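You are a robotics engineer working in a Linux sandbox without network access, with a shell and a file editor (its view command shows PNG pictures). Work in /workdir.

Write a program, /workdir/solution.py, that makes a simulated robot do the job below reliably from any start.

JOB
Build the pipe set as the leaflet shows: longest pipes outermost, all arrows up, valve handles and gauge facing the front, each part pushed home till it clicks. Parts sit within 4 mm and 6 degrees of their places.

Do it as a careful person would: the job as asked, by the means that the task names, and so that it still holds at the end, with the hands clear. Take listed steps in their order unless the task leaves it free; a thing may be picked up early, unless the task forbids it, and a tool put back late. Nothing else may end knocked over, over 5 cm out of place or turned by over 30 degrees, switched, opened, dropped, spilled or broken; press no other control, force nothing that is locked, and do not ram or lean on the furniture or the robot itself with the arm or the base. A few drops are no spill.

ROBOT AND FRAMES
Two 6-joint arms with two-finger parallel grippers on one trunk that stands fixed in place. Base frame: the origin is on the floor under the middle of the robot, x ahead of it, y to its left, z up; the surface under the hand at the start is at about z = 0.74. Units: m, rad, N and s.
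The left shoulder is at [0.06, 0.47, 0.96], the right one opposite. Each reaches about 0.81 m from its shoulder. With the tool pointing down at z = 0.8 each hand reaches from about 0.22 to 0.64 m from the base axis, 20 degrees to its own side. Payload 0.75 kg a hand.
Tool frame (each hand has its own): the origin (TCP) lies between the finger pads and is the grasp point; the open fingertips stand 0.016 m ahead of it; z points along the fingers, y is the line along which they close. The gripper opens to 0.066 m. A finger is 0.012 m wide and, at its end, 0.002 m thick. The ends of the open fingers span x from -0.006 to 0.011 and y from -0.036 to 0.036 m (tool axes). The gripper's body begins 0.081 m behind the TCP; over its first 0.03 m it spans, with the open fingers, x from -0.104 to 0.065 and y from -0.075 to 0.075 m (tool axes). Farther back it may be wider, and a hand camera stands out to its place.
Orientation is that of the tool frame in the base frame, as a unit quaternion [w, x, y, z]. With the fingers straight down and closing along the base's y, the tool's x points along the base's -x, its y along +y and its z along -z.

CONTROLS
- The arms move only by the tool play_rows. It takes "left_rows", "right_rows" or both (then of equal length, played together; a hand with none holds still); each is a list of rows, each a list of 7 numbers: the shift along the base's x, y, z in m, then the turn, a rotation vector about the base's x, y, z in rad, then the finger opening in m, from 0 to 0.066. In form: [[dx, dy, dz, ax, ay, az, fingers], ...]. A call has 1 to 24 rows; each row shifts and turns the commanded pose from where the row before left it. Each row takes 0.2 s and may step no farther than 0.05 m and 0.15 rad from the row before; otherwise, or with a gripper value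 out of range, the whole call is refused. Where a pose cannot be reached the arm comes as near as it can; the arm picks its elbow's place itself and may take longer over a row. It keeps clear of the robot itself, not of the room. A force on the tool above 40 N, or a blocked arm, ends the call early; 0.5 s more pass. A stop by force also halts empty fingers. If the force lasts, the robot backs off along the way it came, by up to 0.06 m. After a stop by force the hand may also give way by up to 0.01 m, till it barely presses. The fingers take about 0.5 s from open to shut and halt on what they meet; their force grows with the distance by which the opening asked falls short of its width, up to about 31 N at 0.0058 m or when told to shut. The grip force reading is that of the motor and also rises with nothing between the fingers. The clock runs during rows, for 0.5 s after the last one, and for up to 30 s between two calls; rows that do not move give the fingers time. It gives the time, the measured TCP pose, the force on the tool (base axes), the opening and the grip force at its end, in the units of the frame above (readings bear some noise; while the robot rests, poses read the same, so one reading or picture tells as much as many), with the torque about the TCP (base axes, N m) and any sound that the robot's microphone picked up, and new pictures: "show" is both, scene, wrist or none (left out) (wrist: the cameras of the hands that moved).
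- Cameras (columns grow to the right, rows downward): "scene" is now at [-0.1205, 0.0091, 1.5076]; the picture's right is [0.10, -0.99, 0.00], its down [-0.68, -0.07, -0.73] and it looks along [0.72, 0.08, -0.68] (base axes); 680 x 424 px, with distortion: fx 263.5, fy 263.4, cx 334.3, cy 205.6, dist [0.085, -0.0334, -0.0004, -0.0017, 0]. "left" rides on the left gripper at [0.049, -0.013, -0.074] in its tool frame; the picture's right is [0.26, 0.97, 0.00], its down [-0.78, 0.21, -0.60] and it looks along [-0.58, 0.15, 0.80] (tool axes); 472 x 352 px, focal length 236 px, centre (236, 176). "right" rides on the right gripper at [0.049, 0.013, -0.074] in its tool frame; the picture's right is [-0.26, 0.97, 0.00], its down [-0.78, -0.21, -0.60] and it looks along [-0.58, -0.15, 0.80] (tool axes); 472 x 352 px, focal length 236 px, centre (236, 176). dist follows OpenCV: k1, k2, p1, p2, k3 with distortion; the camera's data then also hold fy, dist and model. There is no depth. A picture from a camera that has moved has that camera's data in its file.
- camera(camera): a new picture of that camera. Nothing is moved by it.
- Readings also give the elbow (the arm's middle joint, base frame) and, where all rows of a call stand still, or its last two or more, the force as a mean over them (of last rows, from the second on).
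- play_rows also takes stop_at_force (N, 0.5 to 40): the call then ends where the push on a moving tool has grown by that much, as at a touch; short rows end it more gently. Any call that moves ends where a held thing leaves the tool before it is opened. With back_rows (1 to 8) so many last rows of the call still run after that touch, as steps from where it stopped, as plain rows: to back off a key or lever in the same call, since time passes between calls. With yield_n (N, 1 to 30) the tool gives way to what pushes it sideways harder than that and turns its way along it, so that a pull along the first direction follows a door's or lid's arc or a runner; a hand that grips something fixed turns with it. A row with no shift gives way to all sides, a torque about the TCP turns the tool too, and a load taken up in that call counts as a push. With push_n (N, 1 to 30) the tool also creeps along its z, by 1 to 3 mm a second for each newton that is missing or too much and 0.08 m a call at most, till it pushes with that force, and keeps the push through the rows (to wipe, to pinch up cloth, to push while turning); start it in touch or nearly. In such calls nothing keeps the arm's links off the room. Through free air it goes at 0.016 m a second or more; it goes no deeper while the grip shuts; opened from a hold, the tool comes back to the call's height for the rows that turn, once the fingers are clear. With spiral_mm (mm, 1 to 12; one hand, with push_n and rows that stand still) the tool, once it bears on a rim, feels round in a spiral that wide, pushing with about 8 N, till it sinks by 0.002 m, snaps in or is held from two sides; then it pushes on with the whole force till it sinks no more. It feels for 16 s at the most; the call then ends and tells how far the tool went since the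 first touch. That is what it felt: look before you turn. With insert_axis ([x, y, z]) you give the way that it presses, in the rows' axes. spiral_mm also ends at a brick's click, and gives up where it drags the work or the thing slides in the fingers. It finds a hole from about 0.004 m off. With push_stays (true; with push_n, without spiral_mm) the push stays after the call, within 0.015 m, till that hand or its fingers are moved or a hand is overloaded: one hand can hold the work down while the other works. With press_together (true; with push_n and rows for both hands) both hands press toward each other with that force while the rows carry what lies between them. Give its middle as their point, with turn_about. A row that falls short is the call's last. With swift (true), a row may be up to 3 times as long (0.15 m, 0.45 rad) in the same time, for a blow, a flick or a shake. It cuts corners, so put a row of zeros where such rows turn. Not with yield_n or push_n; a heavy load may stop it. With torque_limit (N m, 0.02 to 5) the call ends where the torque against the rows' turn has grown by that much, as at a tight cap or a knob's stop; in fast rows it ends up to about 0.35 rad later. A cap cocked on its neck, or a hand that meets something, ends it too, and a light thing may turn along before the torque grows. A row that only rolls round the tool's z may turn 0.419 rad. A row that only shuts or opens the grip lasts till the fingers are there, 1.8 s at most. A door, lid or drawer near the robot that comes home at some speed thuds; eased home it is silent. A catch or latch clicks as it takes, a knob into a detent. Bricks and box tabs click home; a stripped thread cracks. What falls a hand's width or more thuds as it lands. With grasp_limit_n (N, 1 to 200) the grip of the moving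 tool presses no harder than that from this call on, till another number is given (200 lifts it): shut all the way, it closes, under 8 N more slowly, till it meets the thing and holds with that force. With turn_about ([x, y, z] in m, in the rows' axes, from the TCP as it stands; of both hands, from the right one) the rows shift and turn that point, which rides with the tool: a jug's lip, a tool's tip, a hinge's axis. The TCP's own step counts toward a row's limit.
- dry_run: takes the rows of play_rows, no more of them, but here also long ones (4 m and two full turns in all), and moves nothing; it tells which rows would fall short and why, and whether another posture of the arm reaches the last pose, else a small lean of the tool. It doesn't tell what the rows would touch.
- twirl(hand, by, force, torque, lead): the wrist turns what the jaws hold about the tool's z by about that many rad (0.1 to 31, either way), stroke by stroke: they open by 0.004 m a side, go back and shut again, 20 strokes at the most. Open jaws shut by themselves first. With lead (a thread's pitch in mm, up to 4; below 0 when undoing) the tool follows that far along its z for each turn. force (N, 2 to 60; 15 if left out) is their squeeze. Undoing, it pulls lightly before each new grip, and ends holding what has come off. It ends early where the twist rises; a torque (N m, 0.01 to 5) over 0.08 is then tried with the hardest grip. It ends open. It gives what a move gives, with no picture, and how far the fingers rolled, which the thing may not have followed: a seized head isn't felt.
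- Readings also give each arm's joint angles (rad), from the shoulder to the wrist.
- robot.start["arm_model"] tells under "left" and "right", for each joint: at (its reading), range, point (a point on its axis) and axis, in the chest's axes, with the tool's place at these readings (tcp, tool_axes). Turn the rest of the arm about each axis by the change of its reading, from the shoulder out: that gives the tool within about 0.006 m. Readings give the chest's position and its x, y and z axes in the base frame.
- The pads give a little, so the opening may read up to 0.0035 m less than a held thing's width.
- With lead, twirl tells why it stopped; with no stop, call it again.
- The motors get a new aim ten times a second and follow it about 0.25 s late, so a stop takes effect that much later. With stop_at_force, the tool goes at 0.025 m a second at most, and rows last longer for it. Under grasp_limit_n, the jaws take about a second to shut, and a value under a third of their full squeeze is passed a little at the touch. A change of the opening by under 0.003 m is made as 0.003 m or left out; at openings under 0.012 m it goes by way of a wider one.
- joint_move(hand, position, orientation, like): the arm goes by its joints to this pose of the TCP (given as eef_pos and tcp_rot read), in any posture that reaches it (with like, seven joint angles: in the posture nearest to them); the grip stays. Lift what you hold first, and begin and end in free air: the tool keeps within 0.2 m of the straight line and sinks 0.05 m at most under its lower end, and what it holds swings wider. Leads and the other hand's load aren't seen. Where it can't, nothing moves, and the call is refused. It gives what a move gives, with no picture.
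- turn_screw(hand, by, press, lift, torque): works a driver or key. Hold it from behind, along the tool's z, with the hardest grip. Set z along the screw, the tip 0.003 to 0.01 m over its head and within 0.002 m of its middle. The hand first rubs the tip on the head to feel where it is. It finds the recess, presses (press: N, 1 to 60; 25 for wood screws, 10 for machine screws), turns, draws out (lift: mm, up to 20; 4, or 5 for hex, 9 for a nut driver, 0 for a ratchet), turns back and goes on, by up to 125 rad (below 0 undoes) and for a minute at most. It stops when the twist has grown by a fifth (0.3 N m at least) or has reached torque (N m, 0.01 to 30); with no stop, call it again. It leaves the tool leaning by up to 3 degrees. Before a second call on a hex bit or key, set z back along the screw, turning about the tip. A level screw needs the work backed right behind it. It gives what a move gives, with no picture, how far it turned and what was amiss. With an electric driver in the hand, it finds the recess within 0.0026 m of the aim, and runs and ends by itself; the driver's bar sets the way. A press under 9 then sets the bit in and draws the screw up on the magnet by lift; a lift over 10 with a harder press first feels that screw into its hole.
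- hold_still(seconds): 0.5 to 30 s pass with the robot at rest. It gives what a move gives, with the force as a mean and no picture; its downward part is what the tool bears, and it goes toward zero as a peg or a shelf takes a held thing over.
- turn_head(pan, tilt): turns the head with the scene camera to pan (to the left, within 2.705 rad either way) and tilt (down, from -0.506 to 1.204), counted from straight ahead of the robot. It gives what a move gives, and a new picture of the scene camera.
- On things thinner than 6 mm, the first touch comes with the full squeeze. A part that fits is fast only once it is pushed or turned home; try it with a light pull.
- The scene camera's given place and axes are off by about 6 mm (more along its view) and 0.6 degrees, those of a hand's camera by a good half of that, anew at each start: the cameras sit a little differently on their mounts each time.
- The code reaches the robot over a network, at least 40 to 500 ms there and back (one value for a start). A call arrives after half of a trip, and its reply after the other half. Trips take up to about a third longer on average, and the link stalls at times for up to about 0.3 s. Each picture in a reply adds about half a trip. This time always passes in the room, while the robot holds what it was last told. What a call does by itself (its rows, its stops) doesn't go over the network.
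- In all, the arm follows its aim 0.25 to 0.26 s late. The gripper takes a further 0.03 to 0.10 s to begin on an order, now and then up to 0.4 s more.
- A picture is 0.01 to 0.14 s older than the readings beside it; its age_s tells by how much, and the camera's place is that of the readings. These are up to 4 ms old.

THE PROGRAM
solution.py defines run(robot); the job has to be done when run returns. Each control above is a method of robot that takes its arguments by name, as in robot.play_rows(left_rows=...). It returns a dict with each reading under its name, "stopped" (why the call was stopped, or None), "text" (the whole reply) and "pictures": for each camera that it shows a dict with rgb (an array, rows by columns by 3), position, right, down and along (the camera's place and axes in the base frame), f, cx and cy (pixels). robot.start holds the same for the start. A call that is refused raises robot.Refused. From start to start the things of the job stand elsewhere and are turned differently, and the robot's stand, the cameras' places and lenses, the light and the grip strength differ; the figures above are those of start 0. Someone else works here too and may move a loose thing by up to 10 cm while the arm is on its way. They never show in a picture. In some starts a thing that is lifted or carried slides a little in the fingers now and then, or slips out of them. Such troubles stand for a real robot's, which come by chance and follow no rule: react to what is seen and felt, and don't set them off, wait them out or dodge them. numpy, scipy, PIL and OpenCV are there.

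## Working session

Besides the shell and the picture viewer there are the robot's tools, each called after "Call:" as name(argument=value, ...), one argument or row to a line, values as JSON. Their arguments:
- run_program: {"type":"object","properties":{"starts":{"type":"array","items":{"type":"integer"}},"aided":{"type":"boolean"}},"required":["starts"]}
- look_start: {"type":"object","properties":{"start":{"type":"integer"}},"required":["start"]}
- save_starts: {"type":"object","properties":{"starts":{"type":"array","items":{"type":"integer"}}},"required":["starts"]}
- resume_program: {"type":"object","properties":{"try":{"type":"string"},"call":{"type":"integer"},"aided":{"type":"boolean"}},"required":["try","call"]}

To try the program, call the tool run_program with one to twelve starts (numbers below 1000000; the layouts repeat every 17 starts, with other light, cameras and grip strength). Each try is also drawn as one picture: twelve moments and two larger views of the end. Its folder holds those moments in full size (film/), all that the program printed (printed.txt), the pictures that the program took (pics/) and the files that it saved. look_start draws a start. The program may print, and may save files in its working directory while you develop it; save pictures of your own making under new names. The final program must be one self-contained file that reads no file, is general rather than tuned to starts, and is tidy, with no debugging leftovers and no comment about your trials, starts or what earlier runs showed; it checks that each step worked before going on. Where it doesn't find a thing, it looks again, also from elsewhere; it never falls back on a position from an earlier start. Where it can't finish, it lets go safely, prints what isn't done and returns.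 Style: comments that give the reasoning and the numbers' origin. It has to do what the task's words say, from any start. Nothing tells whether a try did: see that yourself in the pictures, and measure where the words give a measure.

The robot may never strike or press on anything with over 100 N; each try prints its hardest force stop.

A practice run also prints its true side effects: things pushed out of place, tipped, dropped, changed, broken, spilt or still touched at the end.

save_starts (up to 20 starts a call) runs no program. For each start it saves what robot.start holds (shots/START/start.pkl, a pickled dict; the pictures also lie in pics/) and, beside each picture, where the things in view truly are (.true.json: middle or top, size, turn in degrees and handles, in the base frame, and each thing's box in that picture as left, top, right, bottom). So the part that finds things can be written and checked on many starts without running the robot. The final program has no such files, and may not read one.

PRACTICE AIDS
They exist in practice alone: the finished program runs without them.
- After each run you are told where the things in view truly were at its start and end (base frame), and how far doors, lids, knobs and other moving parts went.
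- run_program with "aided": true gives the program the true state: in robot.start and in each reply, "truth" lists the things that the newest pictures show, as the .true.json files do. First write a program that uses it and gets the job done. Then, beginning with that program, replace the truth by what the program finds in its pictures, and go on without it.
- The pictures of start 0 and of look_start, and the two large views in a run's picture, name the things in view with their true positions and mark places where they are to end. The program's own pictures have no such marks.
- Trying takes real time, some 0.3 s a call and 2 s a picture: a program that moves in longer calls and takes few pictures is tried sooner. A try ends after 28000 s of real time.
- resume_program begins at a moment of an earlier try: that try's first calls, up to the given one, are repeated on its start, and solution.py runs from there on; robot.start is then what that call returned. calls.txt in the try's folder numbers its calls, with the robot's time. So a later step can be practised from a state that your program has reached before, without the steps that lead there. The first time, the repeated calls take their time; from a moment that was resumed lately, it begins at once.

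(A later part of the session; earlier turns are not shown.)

```bash
cd /workdir/dev/s && cat p7_space.py p8_world.py
```

```text
# ----------------------------------------------------------------------------------------------
# Keeping clear. Obstacles are points on surfaces; the arm that moves is a set of balls.
# ----------------------------------------------------------------------------------------------

PLATFORM_X, PLATFORM_Z = 0.18, 0.83  # the front and the top of the robot's own stand
LINK_RADIUS, BODY_MARGIN, ROUTE_ROOM = 0.04, 4 * MM, 25 * MM
HAND_SKIN, FINGER_SKIN, LINK_SKIN = (s.points[thinned(s.points, gap * MM)] for s, gap in (
    (Shape(HAND_SOLIDS), 8), (Shape(FINGERS[1]), 3), (Shape(LINK), 15)))


def hand_skin(opening):
    finger = FINGER_SKIN + Y * opening / 2
    return np.vstack([HAND_SKIN, finger, finger * [1, -1, 1]])


def arm_skin(side, q, opening):
    links = [apply(T, LINK_SKIN) for _, T in robot_solids(side, q, opening)[3:]]
    return np.vstack([apply(tool_pose(side, q), hand_skin(opening)), *links])


def hand_balls(T, opening):
    """The balls of the hand's body and of its fingers, each as (centres, radii), for a stack of poses."""
    finger = FINGER_BALLS[:, :3] + np.reshape(opening, (-1, 1, 1)) * Y / 2
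    return [(apply(T, BODY_BALLS[:, :3]), BODY_BALLS[:, 3] + BODY_MARGIN),
            (apply(T, np.concatenate([finger, finger * [1, -1, 1]], 1)), np.tile(FINGER_BALLS[:, 3], 2))]


def tree_of(points):
    return cKDTree(points, leafsize=32, balanced_tree=False)


def room_among(tree, groups, room):
    """Cut down room, one number for each pose, to the gap between its balls and the tree's points."""
    room = room + np.zeros(len(groups[0][0]))
    for centres, radii in groups:
        left = room > -5 * MM  # those that are hopeless already need no more work
        if left.any():
            gaps = tree.query(centres[left], distance_upper_bound=np.max(radii) + room.max())[0] - radii
            room[left] = np.minimum(room[left], gaps.min(1))
    return room


def strange_obstacles(views, table, scene):
    """Points on whatever else stands behind and beside the work: the leaflet, walls, other kits.

    They stand where the pictures show neither table nor a known thing, and reach as high as
    no picture sees past them.
    """
    evidence, step = Evidence(views, table, scene), 0.015
    cells = np.mgrid[0.2:0.95:step, -0.85:0.85:step, TABLE_Z + 0.004:1.15:step].transpose(1, 2, 3, 0)
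    clear, strange = np.zeros((2, *cells.shape[:3]), bool)
    for k, (seen, shown) in enumerate(zip(evidence.seen, evidence.shown)):
        at, visible = evidence.look_up(k, cells)
        bare = cv2.erode(((seen == TABLE) | (seen == shown) & (shown == WOOD)).astype(np.uint8), np.ones((2, 2))) > 0
        clear |= visible & bare[at]
        strange |= visible & ~bare[at] & np.isin(shown[at], (TABLE, OTHER))
    # Near the robot, what is not table is the floor beyond its edge.
    outskirts = (cells[..., 0, 0] > 0.45) | (abs(cells[..., 0, 1]) > 0.57) & (cells[..., 0, 0] > 0.29)
    ground = cv2.morphologyEx((strange[..., 0] & ~clear[..., 0] & outskirts).astype(np.uint8), cv2.MORPH_OPEN, np.ones((3, 3)))
    solid = np.logical_and.accumulate(~clear, 2) & (cv2.dilate(ground, np.ones((2, 2)))[..., None] > 0)
    return cells[solid & ~binary_erosion(solid, border_value=1)]


class Space:
    """All that one arm has to keep clear of. Where nothing else helps, the margins to things shrink by brush."""

    def __init__(self, arm, points, table, brush):
        self.arm, self.tree, self.table, self.brush = arm, tree_of(points), table, brush

    def room(self, Q, opening, load=None, enough=12 * MM):
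        """The least gap round the arm, and round the points of its load (tool axes), in each posture."""
        joints, _, T = chain(self.arm.side, Q)
        links = np.concatenate([np.linspace(joints[:, k], joints[:, k + 1], 7, axis=1)[:, 1:] for k in (1, 2)], 1)
        groups = [*hand_balls(T, opening), (links, LINK_RADIUS)]
        if load is not None:
            groups.append((apply(T, load), 2 * MM))
        # The hand can fold back onto its own arm; the last stretch of the forearm is meant to be near it.
        body, radii = groups[0]
        room = np.minimum(enough, (norm(body[:, ::3, None] - links[:, None, :-2]) - radii[::3, None]).min((1, 2)))
        for centres, radii in groups:
            height = (centres - self.table[:3, 3]) @ self.table[:3, 2] + 2 * MM  # brushing the table does no harm
            platform = np.maximum(centres[..., 0] - PLATFORM_X, centres[..., 2] - PLATFORM_Z)
            room = np.minimum(room, (np.minimum(height, platform) - radii).min(1))
        return room_among(self.tree, [(centres, radii - self.brush) for centres, radii in groups], room)

    def route(self, goal, opening, load=None):
        """Postures from here to the goal, such that straight joint moves between them are clear.

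        The shortest way through random waypoints is checked leg by leg, and legs that fail are struck off.
        """
        side, ends = self.arm.side, np.array([self.arm.q, goal])
        T, end_room = tool_pose(side, ends), self.room(ends, opening, load, ROUTE_ROOM)

        def clear(Q):
            # Near both ends the room may be as tight as it is there.
            away = np.array([norm(apply(tool_pose(side, Q), HAND_CORNERS) - apply(end, HAND_CORNERS)).max(1) for end in T])
            needed = np.minimum((end_room[:, None] - 1.5 * MM + 0.12 * away).min(0), ROUTE_ROOM - 1e-6)
            return self.room(Q, opening, load, ROUTE_ROOM) >= needed

        near = T[RNG.integers(2, size=150)]
        ways = [Z, -near[:, :3, 2], unit(SHOULDER[side] - near[:, :3, 3])]
        near[:, :3, 3] += sum(way * RNG.uniform(0, 0.45, (150, 1)) ** 2 for way in ways)
        nodes = joints_for(side, near)
        nodes[90:, 3:] = ends[0, 3:] + RNG.uniform(size=(60, 3)) * (ends[1, 3:] - ends[0, 3:])
        nodes = nodes[leeway(nodes) > 0]
        nodes = np.vstack([ends, nodes[clear(nodes)]])
        lengths = norm((nodes[:, None] - nodes) * JOINT_LEVERS) + 0.03
        passed = set()
        for _ in range(400):
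            before = dijkstra(lengths, indices=1, return_predecessors=True)[1]
            if before[0] < 0:
                break
            way = [0]
            while way[-1] != 1:
                way.append(before[way[-1]])
            for a, b in set(zip(way, way[1:])) - passed:
                if not clear(np.linspace(nodes[a], nodes[b], int(lengths[a, b] / 0.012) + 2)).all():
                    lengths[a, b] = lengths[b, a] = 0
                    break
                passed.add((a, b))
            else:
                return nodes[way]
        raise Trouble("there is no clear way for the %s arm" % side)


HAND_CORNERS = np.array([(0, 0, 16), (-122, 0, -96), (63, 0, -70), (0, 76, -72), (0, -76, -72)]) * MM
JOINT_LEVERS = np.array([0.6, 0.6, 0.45, 0.2, 0.2, 0.13])  # about how far the hand moves for a radian of each joint
# ----------------------------------------------------------------------------------------------
# The scene, and moving and looking about in it.
# ----------------------------------------------------------------------------------------------

# Poses of the left tool (x, y, z, azimuth, pitch) that show all of its half of the table and
# exercise every joint for the calibration; the right arm mirrors them, half a round later.
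SURVEY = [(0.45, 0.21, 1.03, 0, 20), (0.40, 0.12, 1.02, -50, -10), (0.33, 0.09, 0.99, -20, -15),
          (0.38, 0.05, 1.03, 30, -15), (0.30, 0.12, 0.95, -15, 15), (0.34, 0.26, 1.02, -10, -15),
          (0.29, 0.30, 0.95, 20, 15), (0.29, 0.48, 0.95, -35, 15), (0.30, 0.51, 1.03, -100, -15),
          (0.41, 0.47, 1.03, -100, -15), (0.40, 0.44, 1.02, -60, -15), (0.41, 0.31, 1.02, 20, -15)]
PARKING = [(0.33, 0.37, 1.04, -25, 15), (0.3, 0.5, 1.09, 0, 25), (0.3, 0.55, 1.2, 10, 50)]
PATCHES = np.mgrid[0.33:0.6:0.25, -0.45:0.5:0.225].reshape(2, -1).T  # one picture of a search shows about that much
RESTING = leave([3, 3, 0], [0, 0, 1])
SEEN = 0.42  # the least support for a thing that is where it should be; things that are gone get about 0.2


def posture(arm, x, y, z, azimuth, pitch):
    mirror = 1 if arm.side == "left" else -1
    return joints_for(arm.side, pose((x, mirror * y, z), tool_axes(mirror * azimuth * DEG, pitch * DEG)))


class World(Rig):
    def __init__(self, robot, things):
        super().__init__(robot)
        self.things, self.table = things, Thing("table", None, local=pose(Z * TABLE_Z))
        self.strange = np.zeros((0, 3))
        self.doubtful = []  # things that seem not to be where they are thought to be

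    @property
    def scene(self):
        return [t for t in self.things if all(a.local is not None for a in t.lineage())]

    def space(self, arm, without=(), others=None, brush=0):
        """What the arm has to keep clear of, with the other arm as it stands or in the given postures."""
        other = self.other(arm)
        points = [apply(t.pose(), t.shape.points) for t in self.scene if t is not arm.held and t not in without]
        points += [arm_skin(other.side, q, other.width) for q in ([other.q] if others is None else others)]
        return Space(arm, np.vstack([self.strange, *points]), self.table.local, brush)

    def go(self, arm, goal, opening=None, park=True):
        """Take a clear way to that posture; first the other arm parks and empty fingers go to the opening."""
        if park:
            self.park(self.other(arm), goal)
        load = None
        if arm.held:
            points = apply(arm.held.local, arm.held.shape.points)
            load = points[thinned(points, 8 * MM)]
        elif opening is not None:
            arm.opening = float(opening)
        way = self.space(arm).route(goal, max(arm.width, arm.opening), load)
        self.follow({arm: np.vstack([paced(arm.side, np.linspace(a, b, 20)) for a, b in zip(way, way[1:])])})

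    def park(self, arm, others_goal=None):
        """Go to the first parking place that leaves the other arm room, now and at its goal."""
        other, places = self.other(arm), np.array([posture(arm, *place) for place in PARKING])
        space = self.space(arm, others=[other.q] + [others_goal] * (others_goal is not None))
        q = places[space.room(places, WIDE, enough=0.06).argmax()]
        if norm(arm.q - q) > 0.1:
            self.go(arm, q, park=False)

    def viewpoint(self, arm, points, distance, liking, others=None):
        """A posture from which the arm's camera sees the points, and the share that it sees.

        liking(directions to the camera) rates the sides to look from, from 0 to 1.
        """
        n, middle, camera = 3000, points.mean(0), arm.camera()
        R = tool_axes(RNG.uniform(-np.pi, np.pi, n), RNG.uniform(-0.5, 1.6, n)) @ spin(2, RNG.normal(0, 0.35, n))
        # The picture is clear in its middle, between the fingers, and on the side away from them.
        rays = unit(np.c_[RNG.normal(0, 0.1, n), RNG.uniform(-0.4, 0, n), np.ones(n)])
        reach = distance * RNG.uniform(1, 1.9, n)
        T = pose(middle - (R @ apply(camera, rays * reach[:, None])[..., None])[..., 0], R)
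        Q, eyes = joints_for(arm.side, T), apply(T, camera[:3, 3])
        worth = (liking(unit(eyes - middle)) * distance / reach * (leeway(Q) > 0.05)
                 * np.exp(-0.5 * norm((Q - arm.q) * JOINT_LEVERS)))
        order = np.argsort(-worth)[:np.clip(np.count_nonzero(worth), 1, 300)]
        order = order[(self.space(arm, others=others).room(Q[order], WIDE, enough=0.02) > 0.015) & (worth[order] > 0)][:25]
        if not len(order):
            return None, 0
        other = self.other(arm)
        solids = [(t.shape.solids, t.pose()) for t in self.scene] + robot_solids(other.side, other.q, other.width)
        seen = np.array([np.mean(cast(eyes[k], unit(points - eyes[k]), solids + robot_solids(arm.side, Q[k], WIDE))[0]
                                 > norm(points - eyes[k]) - 0.02) for k in order])
        best = np.argmax(worth[order] * seen ** 3)
        return Q[order[best]], seen[best]

    def look_at(self, points, distance, count, liking):
        """So many pictures of the points, each from a new side, by the nearest empty hand that can."""
        views, middle = [], points.mean(0)

        def worth(d):
            return liking(d) * np.prod([np.sin(angle_between(d, v.eye - middle)) ** 2 for v in views], 0)

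        for arm in sorted(self.arms, key=lambda a: norm(SHOULDER[a.side] - middle)):
            while len(views) < count and not arm.held:
                q, seen = self.viewpoint(arm, points, distance, worth, others=[])
                if seen < 0.4:
                    break
                self.go(arm, q)
                views += self.pictures(arm)
        return views

    def search(self, around):
        """Check the scene round a place; then go on over the table, nearest places first, till nothing is missing."""
        views, patch = [], 0.08 * ring(1, 0.5) + Z * (TABLE_Z + 0.04)
        for k, spot in enumerate([around[:2], *PATCHES[np.argsort(norm(PATCHES - around[:2]))]]):
            views += self.look_at(patch + np.r_[spot, 0], 0.24, 2 if k else 3, lambda d: d[:, 2] > 0.7)
            if not views:
                continue
            loose = {t: t.local for t in self.scene if t.parent is self.table}
            tallies = fit(views, {t: RESTING if t.flat else leave(1.5, 2) for t in loose}, self.scene, 6,
                          slack={view: leave(1.5, 0.3) for view in views})
            for thing in loose:
                if tallies[thing][1] > 25 and support(tallies[thing]) < SEEN:
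                    thing.local = None
            missing = [t for t in self.things if t.local is None]
            LOG('    search', k, len(views), [(t.name, tallies[t].round() if t in loose else None) for t in missing])  #D
            find(views, self.table, self.scene, missing)
            LOG('      found', [(t.name, t.centre() / MM) for t in missing if t.local is not None])  #D
            missing = [t for t in missing if t.local is None]
            if not missing:
                return
            # Till a board or holder is found, the arms keep clear of where it was.
            for thing in missing:
                thing.local = loose.get(thing) if thing.flat else None
        raise Trouble("the %s is nowhere to be seen" % missing[0].name)

    def survey(self):
        """Look over the bare table with both hands at once."""
        views = []
        for k in range(len(SURVEY)):
            goals = {arm: posture(arm, *SURVEY[k - lag]) for arm, lag in zip(self.arms, (0, len(SURVEY) // 2))}
            if k:
                self.follow({arm: paced(arm.side, np.linspace(arm.q, q, 20)) for arm, q in goals.items()})
            else:
                for arm in reversed(self.arms):
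                    self.jump(arm, goals[arm])
            views += self.pictures(*self.arms)
        return views

    def take_in(self, views):
        """Calibrate the arms and find everything."""
        known = calibrate(self.arms, views)
        find(views, self.table, [], [t for t in self.things if t.flat])
        fit(views, {self.table: leave([0, 0, 3], [0.3, 0.3, 0]), **{t: RESTING for t in self.scene}}, self.scene, 6, known=known)
        find(views, self.table, self.scene, [t for t in self.things if t.local is None])
        fit(views, {self.table: leave([0, 0, 2], [0.2, 0.2, 0]), **{t: RESTING if t.flat else leave(2, 2) for t in self.scene}},
            self.scene, 4, known=known)
        self.strange = strange_obstacles(views, self.table, self.scene)
```

```bash
cd /workdir/dev/s && cat p9_grips.py pb_job.py
```

```text
# ----------------------------------------------------------------------------------------------
# Planning how to hold a part. Where no grip serves both to pick it up and to put it in, it is
# passed to the other hand or set down on the table on the way.
# ----------------------------------------------------------------------------------------------

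PAD_X = 3 * MM      # the middle of the pads lies this far from the TCP, towards the camera
STAND_OFF = 0.045   # the fingers come and go in a straight line over this distance
LIFT = 0.035        # clears the pipe stand's holes, which are 21 mm deep
HOVER = 0.015       # the first gap between a part and what it goes in
LEAST_ROOM = 2.5 * MM
SET_DOWN_COST, PASSING_COST = 4, 3.5  # a poor grip costs about 1, a tight fit for the hand about as much
TURNS = np.arange(24) * 15 * DEG


@dataclass
class Grips:
    """Tool poses in a part's frame. Those in one row are the same but for the part's symmetry."""
    T: np.ndarray
    width: np.ndarray
    opening: np.ndarray
    cost: np.ndarray


@dataclass(eq=False)
class Part(Thing):
    sites: list = ()            # to grip: (middle, lines along which the fingers may close, width, cost), in mm
    base: Thing = None          # what it goes in or on
    seat: np.ndarray = None     # its pose there, in that thing's frame
    travel: float = DEPTH * MM  # from the first touch to home

    def variants(self, T):
        """Tool poses in the part's frame that come to the same as T."""
        return T[..., None, :, :] if self.front else pose(R=spin(2, TURNS)) @ T[..., None, :, :]

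    @cached_property
    def grips(self):
        return self.find_grips(TURNS, (4, 11))

    @cached_property
    def fine_grips(self):
        return self.find_grips(spread(2 * np.pi, 6 * DEG), (5, 10, 13))

    def find_grips(self, pitches, depths):
        """All grips in which only the pads touch it, each with the least opening that gets the fingers on and off.

        A depth tells how far ahead of the TCP the site lies; the nearer to the fingertips, the less sure the hold.
        """
        T, rows = [], []
        for (middle, lines, width, cost), depth in itertools.product(self.sites, depths):
            R = np.vstack([along(line) @ spin(0, np.pi / 2) @ spin(1, pitches) for line in lines])
            T.append(pose(np.array(middle) * MM, R) @ pose((-PAD_X, 0, -depth * MM)))
            rows += [(width * MM, cost + ((depth - 4) / 9) ** 2)] * len(R)
        T, (width, cost), tree = np.vstack(T), np.transpose(rows), tree_of(self.shape.points)
        if not self.front:
            T = pose(R=spin(2, RNG.uniform(0, TURNS[1], len(T)))) @ T  # so that their variants fill each other's gaps
        opening, unsolved = np.zeros(len(T)), room_among(tree, hand_balls(T, width), 5 * MM) > -0.7 * MM
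        for wider in np.array([13, 21, 30]) * MM:
            tried, room = np.minimum(width + wider, WIDE), np.where(unsolved, 5 * MM, -1)
            for back in np.linspace(0, STAND_OFF, 4):
                room = room_among(tree, hand_balls(T @ pose(-back * Z), tried), room)
            opening[room > 4 * MM], unsolved = tried[room > 4 * MM], unsolved & (room <= 4 * MM)
        return Grips(*(x[opening > 0] for x in (self.variants(T), width, opening, cost)))


def awkwardness(q, T):
    """The cost of working in a posture: near a joint's limit, or with the camera not looking from below."""
    return np.where(leeway(q) > 0.08, 2 * np.exp(-leeway(q).clip(0) / 0.14) + 0.6 * abs(T[..., 2, 0] + 0.7), np.inf)


def tightness(space, T, width, opening, rise):
    """The cost of coming to each tool pose with open fingers and of rising from it with the part, or the reverse."""
    cost, q = np.zeros(len(T)), joints_for(space.arm.side, T)
    room = np.full(len(T), 12 * MM)
    stages = [(T @ pose(-back * Z), opening, 0) for back in np.linspace(0, STAND_OFF, 4)]
    # Shut on the part, the fingers are bound to be near what it sits in.
    stages += [(pose(up[:, None] * Z) @ T, width, 2 * MM) for up in np.linspace(0, rise, 4)]
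    for stage, fingers, allowed in stages:
        Q = joints_for(space.arm.side, stage)
        cost[(leeway(Q) < 0.03) | (abs(Q - q).max(1) > 0.9)] = np.inf
        left = (room > LEAST_ROOM) & (cost == 0)
        if left.any():
            room[left] = np.minimum(room[left], space.room(Q[left], fingers[left]) + allowed)
    return np.where(room > LEAST_ROOM, cost + 2.5 * np.exp(-room.clip(0) / (4 * MM)), np.inf)


def meeting(spaces, giver, grip, width, opening, offers):
    """A place in the air where one hand, with that grip, can pass a part to the other.

    The offers are grips (with their costs) from which the taker can put it in. Gives the cost,
    the part's pose, and the taker's grip, width and opening.
    """
    arms = [spaces[giver].arm, spaces[1 - giver].arm]
    backs = pose(-np.linspace(0, STAND_OFF, 4)[:, None] * Z)
    swept = tree_of(np.vstack([apply(grip, hand_skin(width)), *apply(grip @ backs, hand_skin(opening))]))
    G, (wide, shut, cost) = offers.T.reshape(-1, 4, 4), np.repeat([offers.opening, offers.width, offers.cost], offers.T.shape[1], 1)
    room = room_among(swept, hand_balls(G, shut), 15 * MM)
    for back in backs:
        room = room_among(swept, hand_balls(G @ back, wide), room)
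    cost = np.where(room > 6 * MM, cost + 2 * np.exp(-room.clip(0) / (6 * MM)), np.inf)
    for k in np.argsort(cost + RNG.uniform(0, 0.3, len(cost)))[:min(4, np.isfinite(cost).sum())]:
        n, side = 1500, np.sign(SHOULDER[arms[0].side][1])
        R = tool_axes(-side * RNG.uniform(0, 2, n), RNG.uniform(0, 1.9, n)) @ spin(2, RNG.uniform(-np.pi, np.pi, n))
        places = pose(RNG.uniform((0.26, -0.15, 0.9), (0.5, 0.15, 1.12), (n, 3)), R) @ inv(grip)
        Q = np.array([joints_for(arm.side, places[:, None] @ g @ backs[[0, -1]]) for arm, g in zip(arms, (grip, G[k]))])
        ease = np.where(abs(Q[:, :, 0] - Q[:, :, 1]).max((0, 2)) < 0.6, leeway(Q).min((0, 2)), 0)
        for i in np.argsort(-np.minimum(ease, 0.45) + 0.2 * places[:, 2, 3])[:12]:
            links = [tree_of(arm_skin(arm.side, q[i, 0], WIDE)[-2 * len(LINK_SKIN):]) for arm, q in zip(arms, Q)]
            if ease[i] > 0.12 and all(
                    min(space.room(q[i], WIDE, enough=0.04).min(), tree.query(arm_skin(space.arm.side, q[i, 0], WIDE)[::9])[0].min())
                    > 0.03 for space, q, tree in zip((spaces[giver], spaces[1 - giver]), Q, links[::-1])):
                return cost[k] + PASSING_COST, places[i], G[k], shut[k], wide[k]
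    return (np.inf,)


def cheapest(legs, resting, holding):
    """The least costs of having the part at each rest and in each grip, by putting it down and taking it up."""
    for _ in range(3):
        holding = np.minimum(holding, (resting[:, None, None] + legs).min(0))
        resting = np.r_[resting[:2], np.minimum(resting, (holding + legs).min((1, 2)) + SET_DOWN_COST)[2:]]
    return resting, holding


@dataclass
class Move:
    """What to do next: the arm is to pick, seat, set down or take over the part, which is then at that pose."""
    kind: str
    arm: Arm
    place: np.ndarray
    grip: np.ndarray
    width: float
    opening: float
    cost: float
    rise: float = 0


class Planner:
    """Finds the cheapest way of a part to its seat.

    The rests are its pose now, its seat, and places on the table; the rises tell how high it is
    lifted from each. cost[rest, arm, grip, variant] starts as a hopeful guess, and the room round
    the hand is checked only where that promises most. Daring adds chance, so that a way that
    has failed is not taken for ever.
    """

    def __init__(self, spaces, part, rests, rises, daring=0):
        self.spaces, self.arms, self.rests, self.rises = spaces, [space.arm for space in spaces], rests, rises
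        self.grips = part.fine_grips if spaces[0].brush else part.grips
        self.holder = part.parent if part.parent in self.arms else None
        if self.holder:
            as_held = (part.variants(inv(part.local)), self.holder.width + 2 * MM, self.holder.release, 0)
            self.grips = Grips(*(np.concatenate([old, [new]]) for old, new in zip(vars(self.grips).values(), as_held)))
        self.cost = np.full((len(rests), 2, *self.grips.T.shape[:2]), np.inf)
        for rest, cost in zip(rests, self.cost):
            T = rest @ self.grips.T
            above = apply(T, HAND_CORNERS)[..., 2].min(-1) > TABLE_Z - 0.01
            for a, arm in enumerate(self.arms):
                cost[a][above] = awkwardness(joints_for(arm.side, T[above]), T[above])
        self.cost += (self.grips.cost + daring * RNG.exponential(size=(2, len(self.grips.T))))[..., None] / 2
        # At the seat, the hand's own camera should see what the part goes in.
        for a, arm in enumerate(self.arms):
            mouth = apply(inv(self.grips.T @ arm.camera()), -0.025 * Z)
            self.cost[1, a] += 1.5 * (abs(mouth[..., :2]) > (0.9, 0.68) * mouth[..., 2:]).any(-1)
        self.checked = np.isinf(self.cost)

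    def check(self, promise):
        """Add the tightness to the entries with the best promise among those not yet checked."""
        promise = np.where(self.checked, np.inf, promise).ravel()
        some = np.argpartition(promise, 200)[:200]
        r, a, k, s = np.unravel_index(some[np.isfinite(promise[some])], self.cost.shape)
        for n in set(a):
            i = r[a == n], n, k[a == n], s[a == n]
            self.cost[i] += tightness(self.spaces[n], self.rests[i[0]] @ self.grips.T[i[2:]],
                                      self.grips.width[i[2]], self.grips.opening[i[2]], self.rises[i[0]])
            self.checked[i] = True

    def picking_cost(self):
        """The cost of the best grip where the part is now."""
        only = np.where(np.arange(len(self.rests)) == 0, 0, np.inf)[:, None, None, None]
        while not self.checked[0].flat[self.cost[0].argmin()]:
            self.check(self.cost + only)
        return self.cost[0].min()

    def offers(self, a):
        """The best grips with which that arm can seat the part."""
        only = np.full(self.cost.shape[:2] + (1, 1), np.inf)
        only[1, a] = 0
        for _ in range(3):
            self.check(self.cost + only)
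        cost = np.where(self.checked[1, a], self.cost[1, a], np.inf).min(1) + self.grips.cost / 2
        k = np.argsort(cost)[:600 // self.grips.T.shape[1]]
        return Grips(self.grips.T[k], self.grips.width[k], self.grips.opening[k], cost[k])

    def best_move(self, aside=False):
        """The first move of the cheapest way to the seat, or aside to any of the other rests."""
        grips, nowhere = self.grips, np.full(len(self.rests), np.inf)
        start, goal, holding = nowhere.copy(), nowhere.copy(), np.full(self.cost.shape[1:3], np.inf)
        goal[np.s_[2:] if aside else 1] = 0
        if self.holder:
            holding[self.arms.index(self.holder), -1] = 0
        else:
            start[0] = 0
        # What it takes to finish from each grip by way of the other hand; a guess till a meeting is planned.
        offers, meetings, passing = [] if aside else [self.offers(1), self.offers(0)], {}, np.full_like(holding, np.inf)
        for a, offer in enumerate(offers):
            passing[a] = PASSING_COST + offer.cost.min() + 1.5
        for _ in range(200):
            guess = self.cost + 0.5 * ~self.checked
            to_rest, to_grip = cheapest(guess.min(-1), start, holding)
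            from_rest, from_grip = cheapest(guess.min(-1), goal, passing)
            taking = guess + (to_rest[:, None, None] + from_grip)[..., None]
            putting = guess + (to_grip + from_rest[:, None, None])[..., None]
            total, through = (to_grip + from_grip).min(), np.minimum(taking, putting)
            a, k = np.unravel_index((to_grip + passing).argmin(), passing.shape)
            if np.isinf(total):
                break
            if (through[~self.checked] < total + 1e-6).any():
                self.check(through)
            elif (to_grip + passing)[a, k] < total + 1e-6 and (a, k) not in meetings:
                meetings[a, k] = meeting(self.spaces, a, grips.T[k, 0], grips.width[k], grips.opening[k], offers[a])
                passing[a, k] = meetings[a, k][0]
            else:
                break
        if self.holder:
            a, k = self.arms.index(self.holder), len(grips.T) - 1
            ways = np.where(self.checked[:, a, k], putting[:, a, k], np.inf)
            if meetings.get((a, k), [np.inf])[0] < ways.min():
                return Move("take over", self.arms[1 - a], *meetings[a, k][1:], meetings[a, k][0])
            r, s = np.unravel_index(ways.argmin(), ways.shape)
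        else:
            r, ways = 0, np.where(self.checked[0], taking[0], np.inf)
            a, k, s = np.unravel_index(ways.argmin(), ways.shape)
        return Move(("pick", "seat", "set down")[min(r, 2)], self.arms[a], self.rests[r],
                    grips.T[k, s], grips.width[k], grips.opening[k], ways.min(), self.rises[r])
# ----------------------------------------------------------------------------------------------
# The job.
# ----------------------------------------------------------------------------------------------

NUT, WAIST = 29.6, 22.6  # across a fitting's ribbed nut, and across its body
COVER_FOOT = 22.5        # where a cover comes to rest, counted from the foot of its pipe
ROUND_Z, ROUND_X = spin(2, TURNS) @ Y, spin(0, TURNS) @ Y


def on_axis(lines, *rows):
    """Sites to grip on a part's own axis, from rows of height, width and cost."""
    return [((0, 0, height), lines, width, cost) for height, width, cost in rows]


def pipe(name, length, body, tape, base, seat):
    # The tape of the shortest pipes is in their middle, so only its arrows tell which end is up.
    arrows = dict(flip=Y, signs=((-9, 9), (-9, 9), (length - 39.5, length - 33)))
    shape = Shape(pipe_solids(length, body, tape), **arrows if length < 90 else dict(twins=[np.pi * Y]))
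    # Held near its middle, a pipe does not swing in the fingers.
    sites = on_axis([Y], *((h, 2 * PIPE_RADIUS, ((h - 0.6 * length) / 35) ** 2) for h in range(length - 12, 20, -11)))
    return Part(name, shape, tape, sites=sites, base=base, seat=pose(np.array(seat) * MM))


def top_of(thing):
    """Where, on its axis, the next part's foot comes to lie: a socket's depth below its top."""
    return np.array([0, 0, round(2 * thing.shape.centre[2] / MM) - DEPTH])


def pipe_set():
    """The board, the two holders, and the parts in the leaflet's order."""
    board = Part("board", Shape(board_solids(), [np.pi * Z]), front=True, flat=True,
                 sites=[((x, RUN_Y, RUN_Z + BEND - 18), ROUND_Z, NUT, 0) for x in (-PITCH / 2, PITCH / 2)])
    holders = [Thing("pipe stand", Shape(pipe_stand_solids()), flat=True),
               Thing("peg board", Shape(peg_board_solids(), [np.pi * Z]), flat=True)]

    def fitting(name, shape, key, base, sites, front=False):
        return Part(name, shape, key, front, sites=sites, base=base, seat=pose(top_of(base) * MM))

    risers = [pipe(name, length, body, tape, board, (x * PITCH, RUN_Y, RUN_Z + BEND - DEPTH))
              for name, length, body, tape, x in (
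                  ("red taped copper pipe", 94, COPPER, RED, -0.5), ("blue taped copper pipe", 82, COPPER, BLUE, 0.5),
                  ("long copper pipe", 118, COPPER, RED, -1.5), ("long plastic pipe", 118, WHITE, BLUE, 1.5))]
    rings = {colour: Shape(cover_solids(colour), [np.pi * Y]) for colour in (RED, BLUE)}
    covers = [Part("collet cover on the " + riser.name, rings[riser.key], riser.key,
                   sites=on_axis([Y], (6, 29, 0), (8, 29, 0.2)), base=riser, seat=pose(COVER_FOOT * MM * Z),
                   travel=(top_of(riser)[2] + DEPTH - COVER_FOOT) * MM) for riser in risers]
    rolls = [a * DEG * Z for a in (-90, -60, -30, 30, 60, 90)]
    body = on_axis(ROUND_Z, (18, NUT, 0.3), (38, WAIST, 0), (58, NUT, 0.2)) + [((0, -6.3, 38), [Y, -Y], 35.3, 1.5)]
    valves = [fitting(name, Shape(valve_solids(riser.key), rolls, Y), riser.key, riser, body, front=True)
              for name, riser in zip(("red service valve", "blue service valve"), risers)]
    check = fitting("check valve", Shape(check_valve_solids(), flip=Y, signs=((-13, 13), (-13, 13), (42, 49))),
                    YELLOW, risers[2], on_axis([Y], (18, NUT, 0.3), (41, WAIST, 0), (64, NUT, 0.3)))
    # Held by its flat faces, the gauge squares up to the fingers.
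    dial = Shape(gauge_solids(), rolls[1:], Z, ((-15, 15), (-14, -12), (62, 92)))
    faces = [((0, -0.5, height), [Y, -Y], 25, 0) for height in (70, 84)]
    gauge = fitting("gauge", dial, YELLOW, risers[3], on_axis(ROUND_Z, (18, NUT, 1.5), (40, 20, 2.5)) + faces, front=True)
    uppers = [pipe("red taped plastic pipe", 82, WHITE, RED, valves[0], top_of(valves[0])),
              pipe("blue taped plastic pipe", 94, WHITE, BLUE, valves[1], top_of(valves[1]))]
    plug = fitting("blanking plug", Shape(plug_solids(), [np.pi * Y]), GREY, check,
                   on_axis([Y], (38, 20, 0), (42, 20, 0.2), (16, 15, 0.5)) + on_axis([Z, -Z], (24, 48, 2)))
    nuts = [((x, 0, 12), ROUND_Z, NUT, 2) for x in (-45, 45)] + [
        ((side * x, 0, BEND), ROUND_X, NUT, cost) for side in (-1, 1) for x, cost in ((17, 0.8), (23, 0))]
    bridge = fitting("test link", Shape(bridge_solids()), RED, uppers[0], nuts, front=True)
    bridge.seat[0, 3] = PITCH / 2 * MM
    return board, holders, [*risers, *covers, *valves, check, gauge, *uppers, plug, bridge]


def build(fitter):
    if not fitter.ready:  #D
        fitter.make_room()
    fitter.ready = True  #D
    for part in fitter.parts:
        try:  #D
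            fitter.install(part)
        except Exception as trouble:  #D
            LOG('GAVE UP', part.name, trouble, '' if isinstance(trouble, Trouble) else __import__('traceback').format_exc())  #D
            fitter.recover()  #D
            if part.parent in fitter.arms:  #D
                fitter.install(part, aside=True)  #D


def run(robot):
    fitter = Fitter(robot)
    fitter.ready = False  #D
    fitter.begin()
    build(fitter)
    for arm in fitter.arms:
        fitter.park(arm)
```

```bash
cd /workdir/dev/s && cat pa_work.py
```

```text
# ----------------------------------------------------------------------------------------------
# Picking up, setting down and pushing home.
# ----------------------------------------------------------------------------------------------

BACK = pose(-STAND_OFF * Z)
IN_HAND = leave([2.5, 1, 2.5], [3, 5, 3])  # the pads centre a part, but it may slide and swing between them
SLIPS = np.array([(0,) * 6, (6, 0, 0, 0, 0, 0), (0, 0, 6, 0, 0, 0), (0, 0, 0, 0, 12, 0)]) * leave(1, 1)
NEAR = 4 * MM                              # the last gap between a part and what it goes in
PUSHES = (12, 17, 21, 25, 29)              # a fitting clicks at 15 to 19 N, and the pads slip at about 24


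def foot(part):
    return part.pose()[:3, 3]


def miss(part):
    """How far the part's foot is from home, and how it is turned, in the axes of its seat."""
    return twist_between(np.eye(4), inv(part.base.pose() @ part.seat) @ part.pose())


def tool_at(part, gap):
    """The pose of the holding hand that has the part so far above its home."""
    return part.base.pose() @ pose(gap * Z) @ part.seat @ inv(part.local)


class Hands(World):
    def confirm(self, thing, tallies):
        """Doubt a thing if a fit found too few of the edges of it and of what sits in it."""
        tally = sum(tally for t, tally in tallies.items() if thing in t.lineage())
        LOG('      support', thing.name, tally.round(), support(tally))  #D
        if tally[1] > 25 and support(tally) < SEEN:
            self.doubtful.append(thing)
            raise Trouble("the %s is not where it was" % thing.name)

    def inspect(self, part):
        """Look closely at a part that is not held: is it still there, and which way round is it?"""
        T = part.pose()
        # From the side, so that its outline tells most, and with the handle or dial in view.
        views = self.look_at(apply(T, part.shape.points[::len(part.shape.points) // 40]), 0.09 + part.shape.radius, 2,
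                             lambda d: np.exp(-2 * (d @ T[:3, 2]) ** 2) * (1.3 - part.front * d @ T[:3, 1]) * (d[:, 2] > 0.25))
        if views:
            before = part.local
            best_twin(views, part, self.scene, 8)
            try:
                self.confirm(part, fit(views, {part: leave(2, 3)}, self.scene, 4))
            except Trouble:
                part.local = before
                raise
            if angle_between(T[:3, :3].ravel(), part.pose()[:3, :3].ravel()) > 0.3:
                part.clues = None
            turn_right_way(views, part, self.scene)
            LOG('    inspect', len(views), (part.centre() - apply(T, part.middle)) / MM, twist_between(T, part.pose())[3:] / DEG)  #D

    def grasp(self, part, move):
        """Shut the fingers on a part that rests. A last picture from the hand itself takes out the arm's own error."""
        arm, expected = move.arm, part.pose()
        view, = self.pictures(arm)
        self.confirm(part, fit([view], {part: RESTING if part.flat else leave(2, 2)}, self.scene, slack={view: 0}))
        goal = part.pose() @ move.grip
        LOG('    grasp', (part.centre() - apply(expected, part.middle)) / MM, twist_between(expected, part.pose())[3:] / DEG)  #D
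        arm.way_out, arm.release = goal @ BACK, move.opening
        self.straight(arm, goal @ pose(-0.03 * Z))
        self.straight(arm, goal, speed=0.01)
        self.settle(arm, goal)
        LOG('      at', twist_between(arm.T, goal) / leave(1, 1), arm.force)  #D
        self.set_opening(arm, 0)
        LOG('      width', arm.width / MM, move.width / MM, arm.squeeze)  #D
        if abs(arm.width + 2 * MM - move.width) > 4 * MM:
            self.doubtful.append(part)
            raise Trouble("the fingers missed it")
        arm.held, part.parent, part.local = part, arm, inv(move.grip)

    def let_go(self, arm, parent, T):
        """Open the fingers and draw them back; the part is then in that thing, at that pose."""
        self.relax(arm)
        arm.held.attach(parent, T)
        arm.held, arm.way_out = None, arm.T @ BACK
        self.set_opening(arm, arm.release)
        self.back_off(arm)

    def back_off(self, arm):
        goal, arm.way_out = arm.way_out, None
        self.straight(arm, goal, speed=0.015)

    def refit_held(self, views, part):
        """Fit a held part as it is thought to be and as it may have slipped, and keep the best."""
        tried, before = [], part.local
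        for slip in np.vstack([SLIPS, -SLIPS[1:]]):
            part.local = moved(before, slip, np.zeros(3))
            found, due = fit(views, {part: IN_HAND}, self.scene, 10, slack=dict.fromkeys(views, 0))[part]
            tried.append((found - 0.35 * due + 4 * (not slip.any()), part.local, found, due))
        part.local = max(tried, key=lambda t: t[0])[1]
        LOG('    in hand', (apply(part.local, part.middle) - apply(before, part.middle)) / MM, twist_between(before, part.local)[3:] / DEG, np.round([t[0] for t in tried]), np.round(max(tried, key=lambda t: t[0])[2:]))  #D

    def look_in_hand(self, arm):
        self.refit_held(self.pictures(arm), arm.held)

    def pick(self, part, move):
        arm = move.arm
        self.go(arm, joints_for(arm.side, move.place @ move.grip @ BACK), move.opening)
        self.grasp(part, move)
        arm.way_out = pose(move.rise * Z) @ arm.T
        self.back_off(arm)
        self.look_in_hand(arm)

    def take_over(self, part, move):
        arm, giver = move.arm, self.other(move.arm)
        self.go(giver, joints_for(giver.side, move.place @ inv(part.local)))
        self.look_in_hand(giver)
        self.go(arm, joints_for(arm.side, part.pose() @ move.grip @ BACK), move.opening, park=False)
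        local = part.local
        part.attach(self.table)
        try:
            self.grasp(part, move)
        except Trouble:
            part.parent, part.local = giver, local
            raise
        arm.way_out = None
        self.let_go(giver, arm, part.pose())
        self.look_in_hand(arm)

    def set_down(self, part, move):
        arm, part.local = move.arm, inv(move.grip)
        self.go(arm, joints_for(arm.side, pose(LIFT * Z) @ move.place @ move.grip))
        self.look_in_hand(arm)
        goal = move.place @ inv(part.local)
        arm.way_out = arm.T
        self.straight(arm, pose(0.01 * Z) @ goal)
        self.straight(arm, pose(-4 * MM * Z) @ goal, speed=0.004)  # the soft joints make a touch of that
        LOG('    set down', twist_between(arm.T, goal) / leave(1, 1), arm.force)  #D
        self.let_go(arm, self.table, move.place)

    def watch(self, arm, part):
        """Bring the other hand's camera to see the joint from another side. Gives the arms that look."""
        other, T = self.other(arm), part.pose()
        points = apply(T, np.vstack([part.shape.points[::len(part.shape.points) // 12],
                                     *(8 * MM * ring(1, 1) + z * Z for z in (0, -HOVER, -HOVER - 0.015))]))
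        own = unit((apply(arm.T, arm.camera()[:3, 3]) - foot(part)) * [1, 1, 0])
        descent = joints_for(arm.side, pose(-np.linspace(0, part.travel + HOVER, 3)[:, None] * Z) @ arm.T)

        def liking(d):
            across = 1.05 - (unit(d * [1, 1, 0]) @ own) ** 2
            return across * np.exp(-((d[:, 2] - 0.3) / 0.45) ** 2) * (1.6 - part.front * d @ T[:3, 1])

        q, seen = self.viewpoint(other, points, 0.13, liking, descent)
        LOG('    watch', seen)  #D
        if seen < 0.3:
            return [arm]
        self.go(other, q, park=False)
        return [arm, other]

    def measure(self, views, part):
        """Fit the held part and what it goes in. The holding arm's camera is taken as right, so its error drops out."""
        board = part.base.lineage()[-2]
        free = {part: IN_HAND, part.base: leave(0.4, 0.5), board: leave([3, 3, 2], [0.3, 0.3, 0.7])}
        before = {t: t.local for t in free}  #D
        tallies = fit(views, free, self.scene, 10, slack=dict(zip(views, (0, leave(2.5, 0.4)))))
        LOG('    measure', *[(np.r_[apply(t.local, t.middle) - apply(b, t.middle), twist_between(b, t.local)[3:]] / leave(1, 1), round(support(tallies[t]), 2)) for t, b in before.items()])  #D
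        self.confirm(board, tallies)

    def line_up(self, arms, part):
        """From hovering over the seat, come down to a small gap, in line with it."""
        views = self.pictures(*arms)
        self.refit_held(views[:1], part)
        self.measure(views, part)
        self.refit_held(views, part)
        turn_right_way(views, part, self.scene)
        LOG('    miss', miss(part) / leave(1, 1))  #D
        if norm(miss(part)[3:]) > 25 * DEG:
            raise Trouble("it is held another way than planned")
        for _ in range(4):
            # Coming down to the gap leaves the joints' friction as it will be on the way in.
            self.straight(arms[0], tool_at(part, part.travel + 0.012), tool_at(part, part.travel + NEAR), speed=0.005)
            self.measure(self.pictures(*arms), part)
            LOG('    miss', miss(part) / leave(1, 1))  #D
            if norm(miss(part)[:2]) < 1.1 * MM and norm(miss(part)[3:]) < 1.5 * DEG:
                break

    def lower(self, arm, part):
        """Go down by stages. A socket's rim is met at once and a cover's lip 12 mm later, so check after each."""
        def down_to(gap):
            self.play({arm: arm.rows_along(paced(arm.side, arm.line(tool_at(part, gap)), 0.005))})
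            LOG('    down', round(gap / MM), miss(part) / leave(1, 1), arm.force)  #D
            return miss(part)[2]

        for aim, needed in part.travel - np.array([(9, 4), (22, 16)]) * MM:
            if down_to(aim) > needed:
                # Widening circles with a light touch let it slip in.
                circles = spin(2, np.arange(24) * 50 * DEG)[..., 0] * np.linspace(1, 4, 24)[:, None] - 4 * Z
                self.play({arm: arm.rows_along(joints_for(arm.side, pose(circles * MM) @ tool_at(part, miss(part)[2])))})
                LOG('    wiggled', miss(part) / leave(1, 1), arm.force)  #D
                if down_to(aim) > needed:
                    raise Trouble("it caught on the rim")
        down_to(0)

    def seat(self, part, move):
        arm, part.local = move.arm, inv(move.grip)
        self.go(arm, joints_for(arm.side, tool_at(part, part.travel + HOVER)))
        arms = self.watch(arm, part)
        arm.way_out = arm.T
        self.line_up(arms, part)
        del self.sounds[:]
        self.lower(arm, part)
        home = joints_for(arm.side, tool_at(part, 0))
        for force in PUSHES:
            if self.sounds or miss(part)[2] < -5 * MM:
                break
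            self.play({arm: arm.rows_along([home] * 3, arm.give(-force * Z, point=foot(part)))})
            LOG('    push', force, miss(part) / leave(1, 1), arm.force)  #D
        LOG('    end', self.sounds or 'NO CLICK')  #D
        self.let_go(arm, part.base, part.base.pose() @ part.seat)
        views = self.pictures(*arms)  #D
        board = part.base.lineage()[-2]  #D
        fit(views, {board: leave([3, 3, 2], [0.3, 0.3, 0.7])}, [t for t in self.scene if t is not part], 10, slack=dict(zip(views, (0, leave(2.5, 0.4)))))  #D
        tallies = fit(views, {part: leave([1, 1, 4], [2, 2, 4]), board: leave(1, 0.3)}, self.scene, 10, slack=dict(zip(views, (0, leave(2.5, 0.4)))))  #D
        LOG('    check', miss(part) / leave(1, 1), support(tallies[part]))  #D

    def recover(self):
        """Get both hands out of tight spots, and find out what they still hold."""
        for arm in self.arms:
            if arm.held and arm.width < 5 * MM:
                # It has slipped out, and will lie about beneath the hand.
                part, arm.held = arm.held, None
                part.attach(self.table, pose(np.r_[part.centre()[:2], TABLE_Z]))
                self.doubtful.append(part)
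            if not arm.held and arm.opening == 0:
                self.set_opening(arm, max(arm.release, arm.width + 0.012))
            if arm.way_out is not None:
                self.back_off(arm)


# ----------------------------------------------------------------------------------------------
# Deciding what to do next.
# ----------------------------------------------------------------------------------------------

HARD = 2.8           # a pick that costs more has little room for the hand, or is at the end of the arm's reach
SOCKET_REACH = 0.68  # farther from a shoulder, the hand must be too level to hold a cover taken from the table
SLIDE = leave([200, 200, 0], [0, 0, 25])


class Fitter(Hands):
    def __init__(self, robot):
        self.board, holders, self.parts = pipe_set()
        super().__init__(robot, [self.board, *holders, *self.parts])

    def begin(self):
        self.take_in(self.survey())
        if len(self.scene) < len(self.things):
            self.search(np.array([0.42, 0]))

    @property
    def loose(self):
        return [part for part in self.parts if part.parent is self.table and part.local is not None]

    @contextmanager
    def supposing(self, places):
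        """For the time being, have things in other places: {thing: (parent, pose there)}."""
        before = {thing: (thing.parent, thing.local) for thing in places}
        try:
            for thing, place in places.items():
                thing.parent, thing.local = place
            yield
        finally:
            for thing, place in before.items():
                thing.parent, thing.local = place

    def free_spots(self, part):
        """Places on the near side of the table with room for a part and a hand, well spread."""
        points = np.vstack([self.strange, *(apply(t.pose(), t.shape.points[::3]) for t in self.scene if t is not part)])
        grid = np.mgrid[0.27:0.48:0.02, -0.45:0.45:0.02].reshape(2, -1).T
        gap = tree_of(points[:, :2]).query(grid)[0] - norm(part.shape.points[:, :2]).max()
        worth, spots = np.where(gap > 0.02, np.minimum(gap, 0.07) - 0.08 * abs(grid[:, 1]) + 1, 0), []
        while worth.any() and len(spots) < 10:
            spots.append(np.r_[grid[worth.argmax()], 0])
            worth[norm(grid - spots[-1][:2]) < 0.08] = 0
        return spots

    def rise(self, part):
        """How far a part must be lifted to come free; one that has dropped onto its seat has the farthest to go."""
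        on_seat = norm(miss(part)[:2]) < 0.01 and abs(miss(part)[2]) < part.travel
        return max(LIFT, on_seat * (part.travel + HOVER - miss(part)[2]))

    def next_move(self, part, aside, daring):
        turns = spin(2, TURNS[::3])
        for brush in np.array([0, 2, 4, 6]) * MM:
            spaces = [self.space(arm, [part], [], brush) for arm in self.arms]
            rests = [part.pose(), part.base.pose() @ part.seat]
            # Straight to its seat if that is easy; else by way of standing it up; else by way of laying it down, too.
            for ways in ([], turns if part.front else turns[:1], turns @ spin(0, np.resize([-1, 1], 8) * np.pi / 2))[aside:]:
                for spot, R in itertools.product(self.free_spots(part) if len(ways) else [], ways):
                    rests.append(self.table.local @ pose(spot - Z * (part.shape.points @ R[2]).min(), R))
                rises = np.r_[self.rise(part), part.travel + HOVER, [LIFT] * (len(rests) - 2)]
                planner = Planner(spaces, part, np.array(rests), rises, daring)
                if not planner.holder and np.isinf(planner.picking_cost()):
                    break
                move = planner.best_move(aside)
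                if move.cost < (np.inf if len(ways) else SET_DOWN_COST + 3):
                    LOG('    brush', brush / MM) if brush else 0  #D
                    return move
        raise Trouble("neither hand can take it to its place")

    def difficulty(self, part, without=()):
        """What it costs to pick the part up, were those things not there; up to twice what counts as hard."""
        spaces = [self.space(arm, [part, *without], []) for arm in self.arms]
        return min(Planner(spaces, part, np.array([part.pose()] * 2), np.array([LIFT] * 2)).picking_cost(), 2 * HARD)

    def in_the_way(self, part):
        """A loose neighbour that makes it hard to pick the part up, and is itself easier to take."""
        cost = self.difficulty(part)
        for other in sorted(self.loose, key=lambda p: norm(p.centre() - part.centre()))[1:4] if cost > HARD else ():
            if self.difficulty(part, [other]) < cost - 1 and self.difficulty(other) < cost - 1:
                return other

    def better_board_place(self):
        """Where the board should go if a socket is out of reach or it bars the way to a part.

        Gives that pose, or None if it may stay, and the loose parts that are in its way.
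        """
        board, now = self.board, self.board.pose()
        barred = [part for part in self.loose if self.difficulty(part, self.loose) > 1.8 * HARD
                  and self.difficulty(part, [*self.loose, board]) < 1.8 * HARD]
        twists = np.vstack([np.zeros(6), RNG.uniform(-1, 1, (4000, 6)) * RNG.uniform(0, 1, (4000, 1)) * SLIDE])
        places = moved(now, twists, now[:3, 3])
        sockets = apply(places, [part.seat[:3, 3] for part in self.parts if part.base is board])
        reach = np.min([norm((sockets - shoulder)[..., :2]) for shoulder in SHOULDER.values()], 0).max(1)
        if not barred and reach[0] < SOCKET_REACH + 0.01:
            return None, []
        others = {t: apply(t.pose(), t.shape.points) for t in self.scene if board not in t.lineage()} | {None: self.strange}
        outlines = [p[thinned(p * [1, 1, 0], 8 * MM)] for p in others.values()]

        def gaps(twist):
            """The gap between the board, moved by that much, and each other thing, seen from above."""
            back = inv(moved(now, twist, now[:3, 3]))
            return np.array([(abs(apply(back, p)[:, :2]) - BOARD_HALF).max(1).min(initial=1) for p in outlines])

        least, tried = np.minimum(gaps(twists[0]) - MM, 8 * MM), []
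        costs = 100 * np.maximum(reach - SOCKET_REACH, 0) + norm(twists * [8, 8, 0, 0, 0, 2])
        for k in np.argsort(costs + bool(barred) * RNG.uniform(0, 3, len(costs)) * (costs > costs[0])):
            sweep = np.array([gaps(share * twists[k]) for share in (0.25, 0.5, 0.75, 1)])
            struck = (sweep < least).any(0)
            in_way = list(itertools.compress(others, struck))
            if set(in_way) <= set(self.loose) - set(barred):
                with self.supposing({board: (None, places[k])}):
                    picks = sum(self.difficulty(part, self.loose) for part in barred)
                tried.append((costs[k] + picks + np.exp(-sweep[-1, ~struck] / 0.015).sum() + len(in_way), k, in_way))
            if len(tried) > 80:
                break
        _, k, in_way = min(tried)
        LOG('  board', [p.name for p in barred], reach[0], np.array([t[0] for t in sorted(tried)[:4]]), twists[k] / leave(1, 1), reach[k], [p.name for p in in_way])  #D
        return places[k] if k else None, in_way

    def slide_board(self, goal):
        """Draw the board over the table by one of its inner sockets."""
        board = self.board
        spaces = [self.space(arm, [board], []) for arm in self.arms]
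        move = Planner(spaces, board, np.array([board.pose(), goal, goal]), np.zeros(3)).best_move(aside=True)
        if np.isinf(move.cost):
            raise Trouble("neither hand can slide the board")
        arm = move.arm
        LOG('BOARD slide', arm.side, move.cost)  #D
        self.go(arm, joints_for(arm.side, move.place @ move.grip @ BACK), move.opening)
        self.grasp(board, move)
        try:
            self.straight(arm, goal @ move.grip, speed=0.008)
            LOG('    slid', twist_between(arm.T, goal @ move.grip) / leave(1, 1), arm.force)  #D
        finally:
            self.let_go(arm, self.table, board.pose())
            self.put_straight()
        self.search(board.centre())

    def make_room(self):
        """Before anything is built, see to it that each part can be taken and seated when its turn comes."""
        CHECK(self)  #D
        for _ in range(4):
            goal, in_way = self.better_board_place()
            if goal is None:
                break
            for part in in_way:
                self.install(part, aside=True)
            if not in_way:
                self.slide_board(goal)
        # Of two covers of one colour, the one nearer to the outer pipe goes there.
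        for inner, outer in itertools.combinations(self.parts, 2):
            if inner.shape is outer.shape:
                with self.supposing({outer.base: (self.board, outer.base.seat)}):
                    if norm(inner.centre() - outer.base.centre()) < norm(outer.centre() - outer.base.centre()):
                        inner.local, outer.local = outer.local, inner.local
        for k, part in enumerate(self.parts):
            with self.supposing({done: (done.base, done.seat) for done in self.parts[:k]}):
                later = self.difficulty(part, self.loose)
            if later > HARD and self.difficulty(part, self.loose) < later - 0.5:
                self.install(part, aside=True)

    def put_straight(self):
        """Undo what the last fit bent to suit one arm."""
        T = self.board.local
        self.board.local = pose(T[:3, 3] * [1, 1, 0], spin(2, np.arctan2(T[1, 0], T[0, 0])))
        for done in (part for part in self.parts if part.parent is part.base):
            done.local = done.seat

    def install(self, part, aside=False):
        """Bring one part to its seat, or aside to a free spot, a move at a time, planning anew after each."""
        failures, cleared = 0, aside
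        while part.parent is not part.base:
            CHECK(self)  #D
            try:
                self.recover()
                self.put_straight()
                while self.doubtful:
                    thing = self.doubtful.pop()
                    if thing.parent is self.table:
                        self.search(thing.centre())
                if part.parent is self.table:
                    self.inspect(part)
                    neighbour, cleared = not cleared and self.in_the_way(part), True
                    if neighbour:
                        self.install(neighbour, aside=True)
                        continue
                move = self.next_move(part, aside, 0.4 * failures)
                T = move.place @ move.grip  #D
                LOG(part.name.upper(), 'ASIDE' * aside, move.kind, move.arm.side, move.cost, 'pitch', round(np.degrees(np.arctan2(-T[2, 0], -T[2, 2]))), 'at', apply(move.grip, [.003, 0, .004]) / MM, 'q', joints_for(move.arm.side, T))  #D
                getattr(self, move.kind.replace(" ", "_"))(part, move)
                if aside and move.kind == "set down":
                    return
            except Trouble as trouble:
                LOG('TROUBLE', trouble)  #D
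                failures += 1
                if failures > 4 or part.local is None:
                    raise
```

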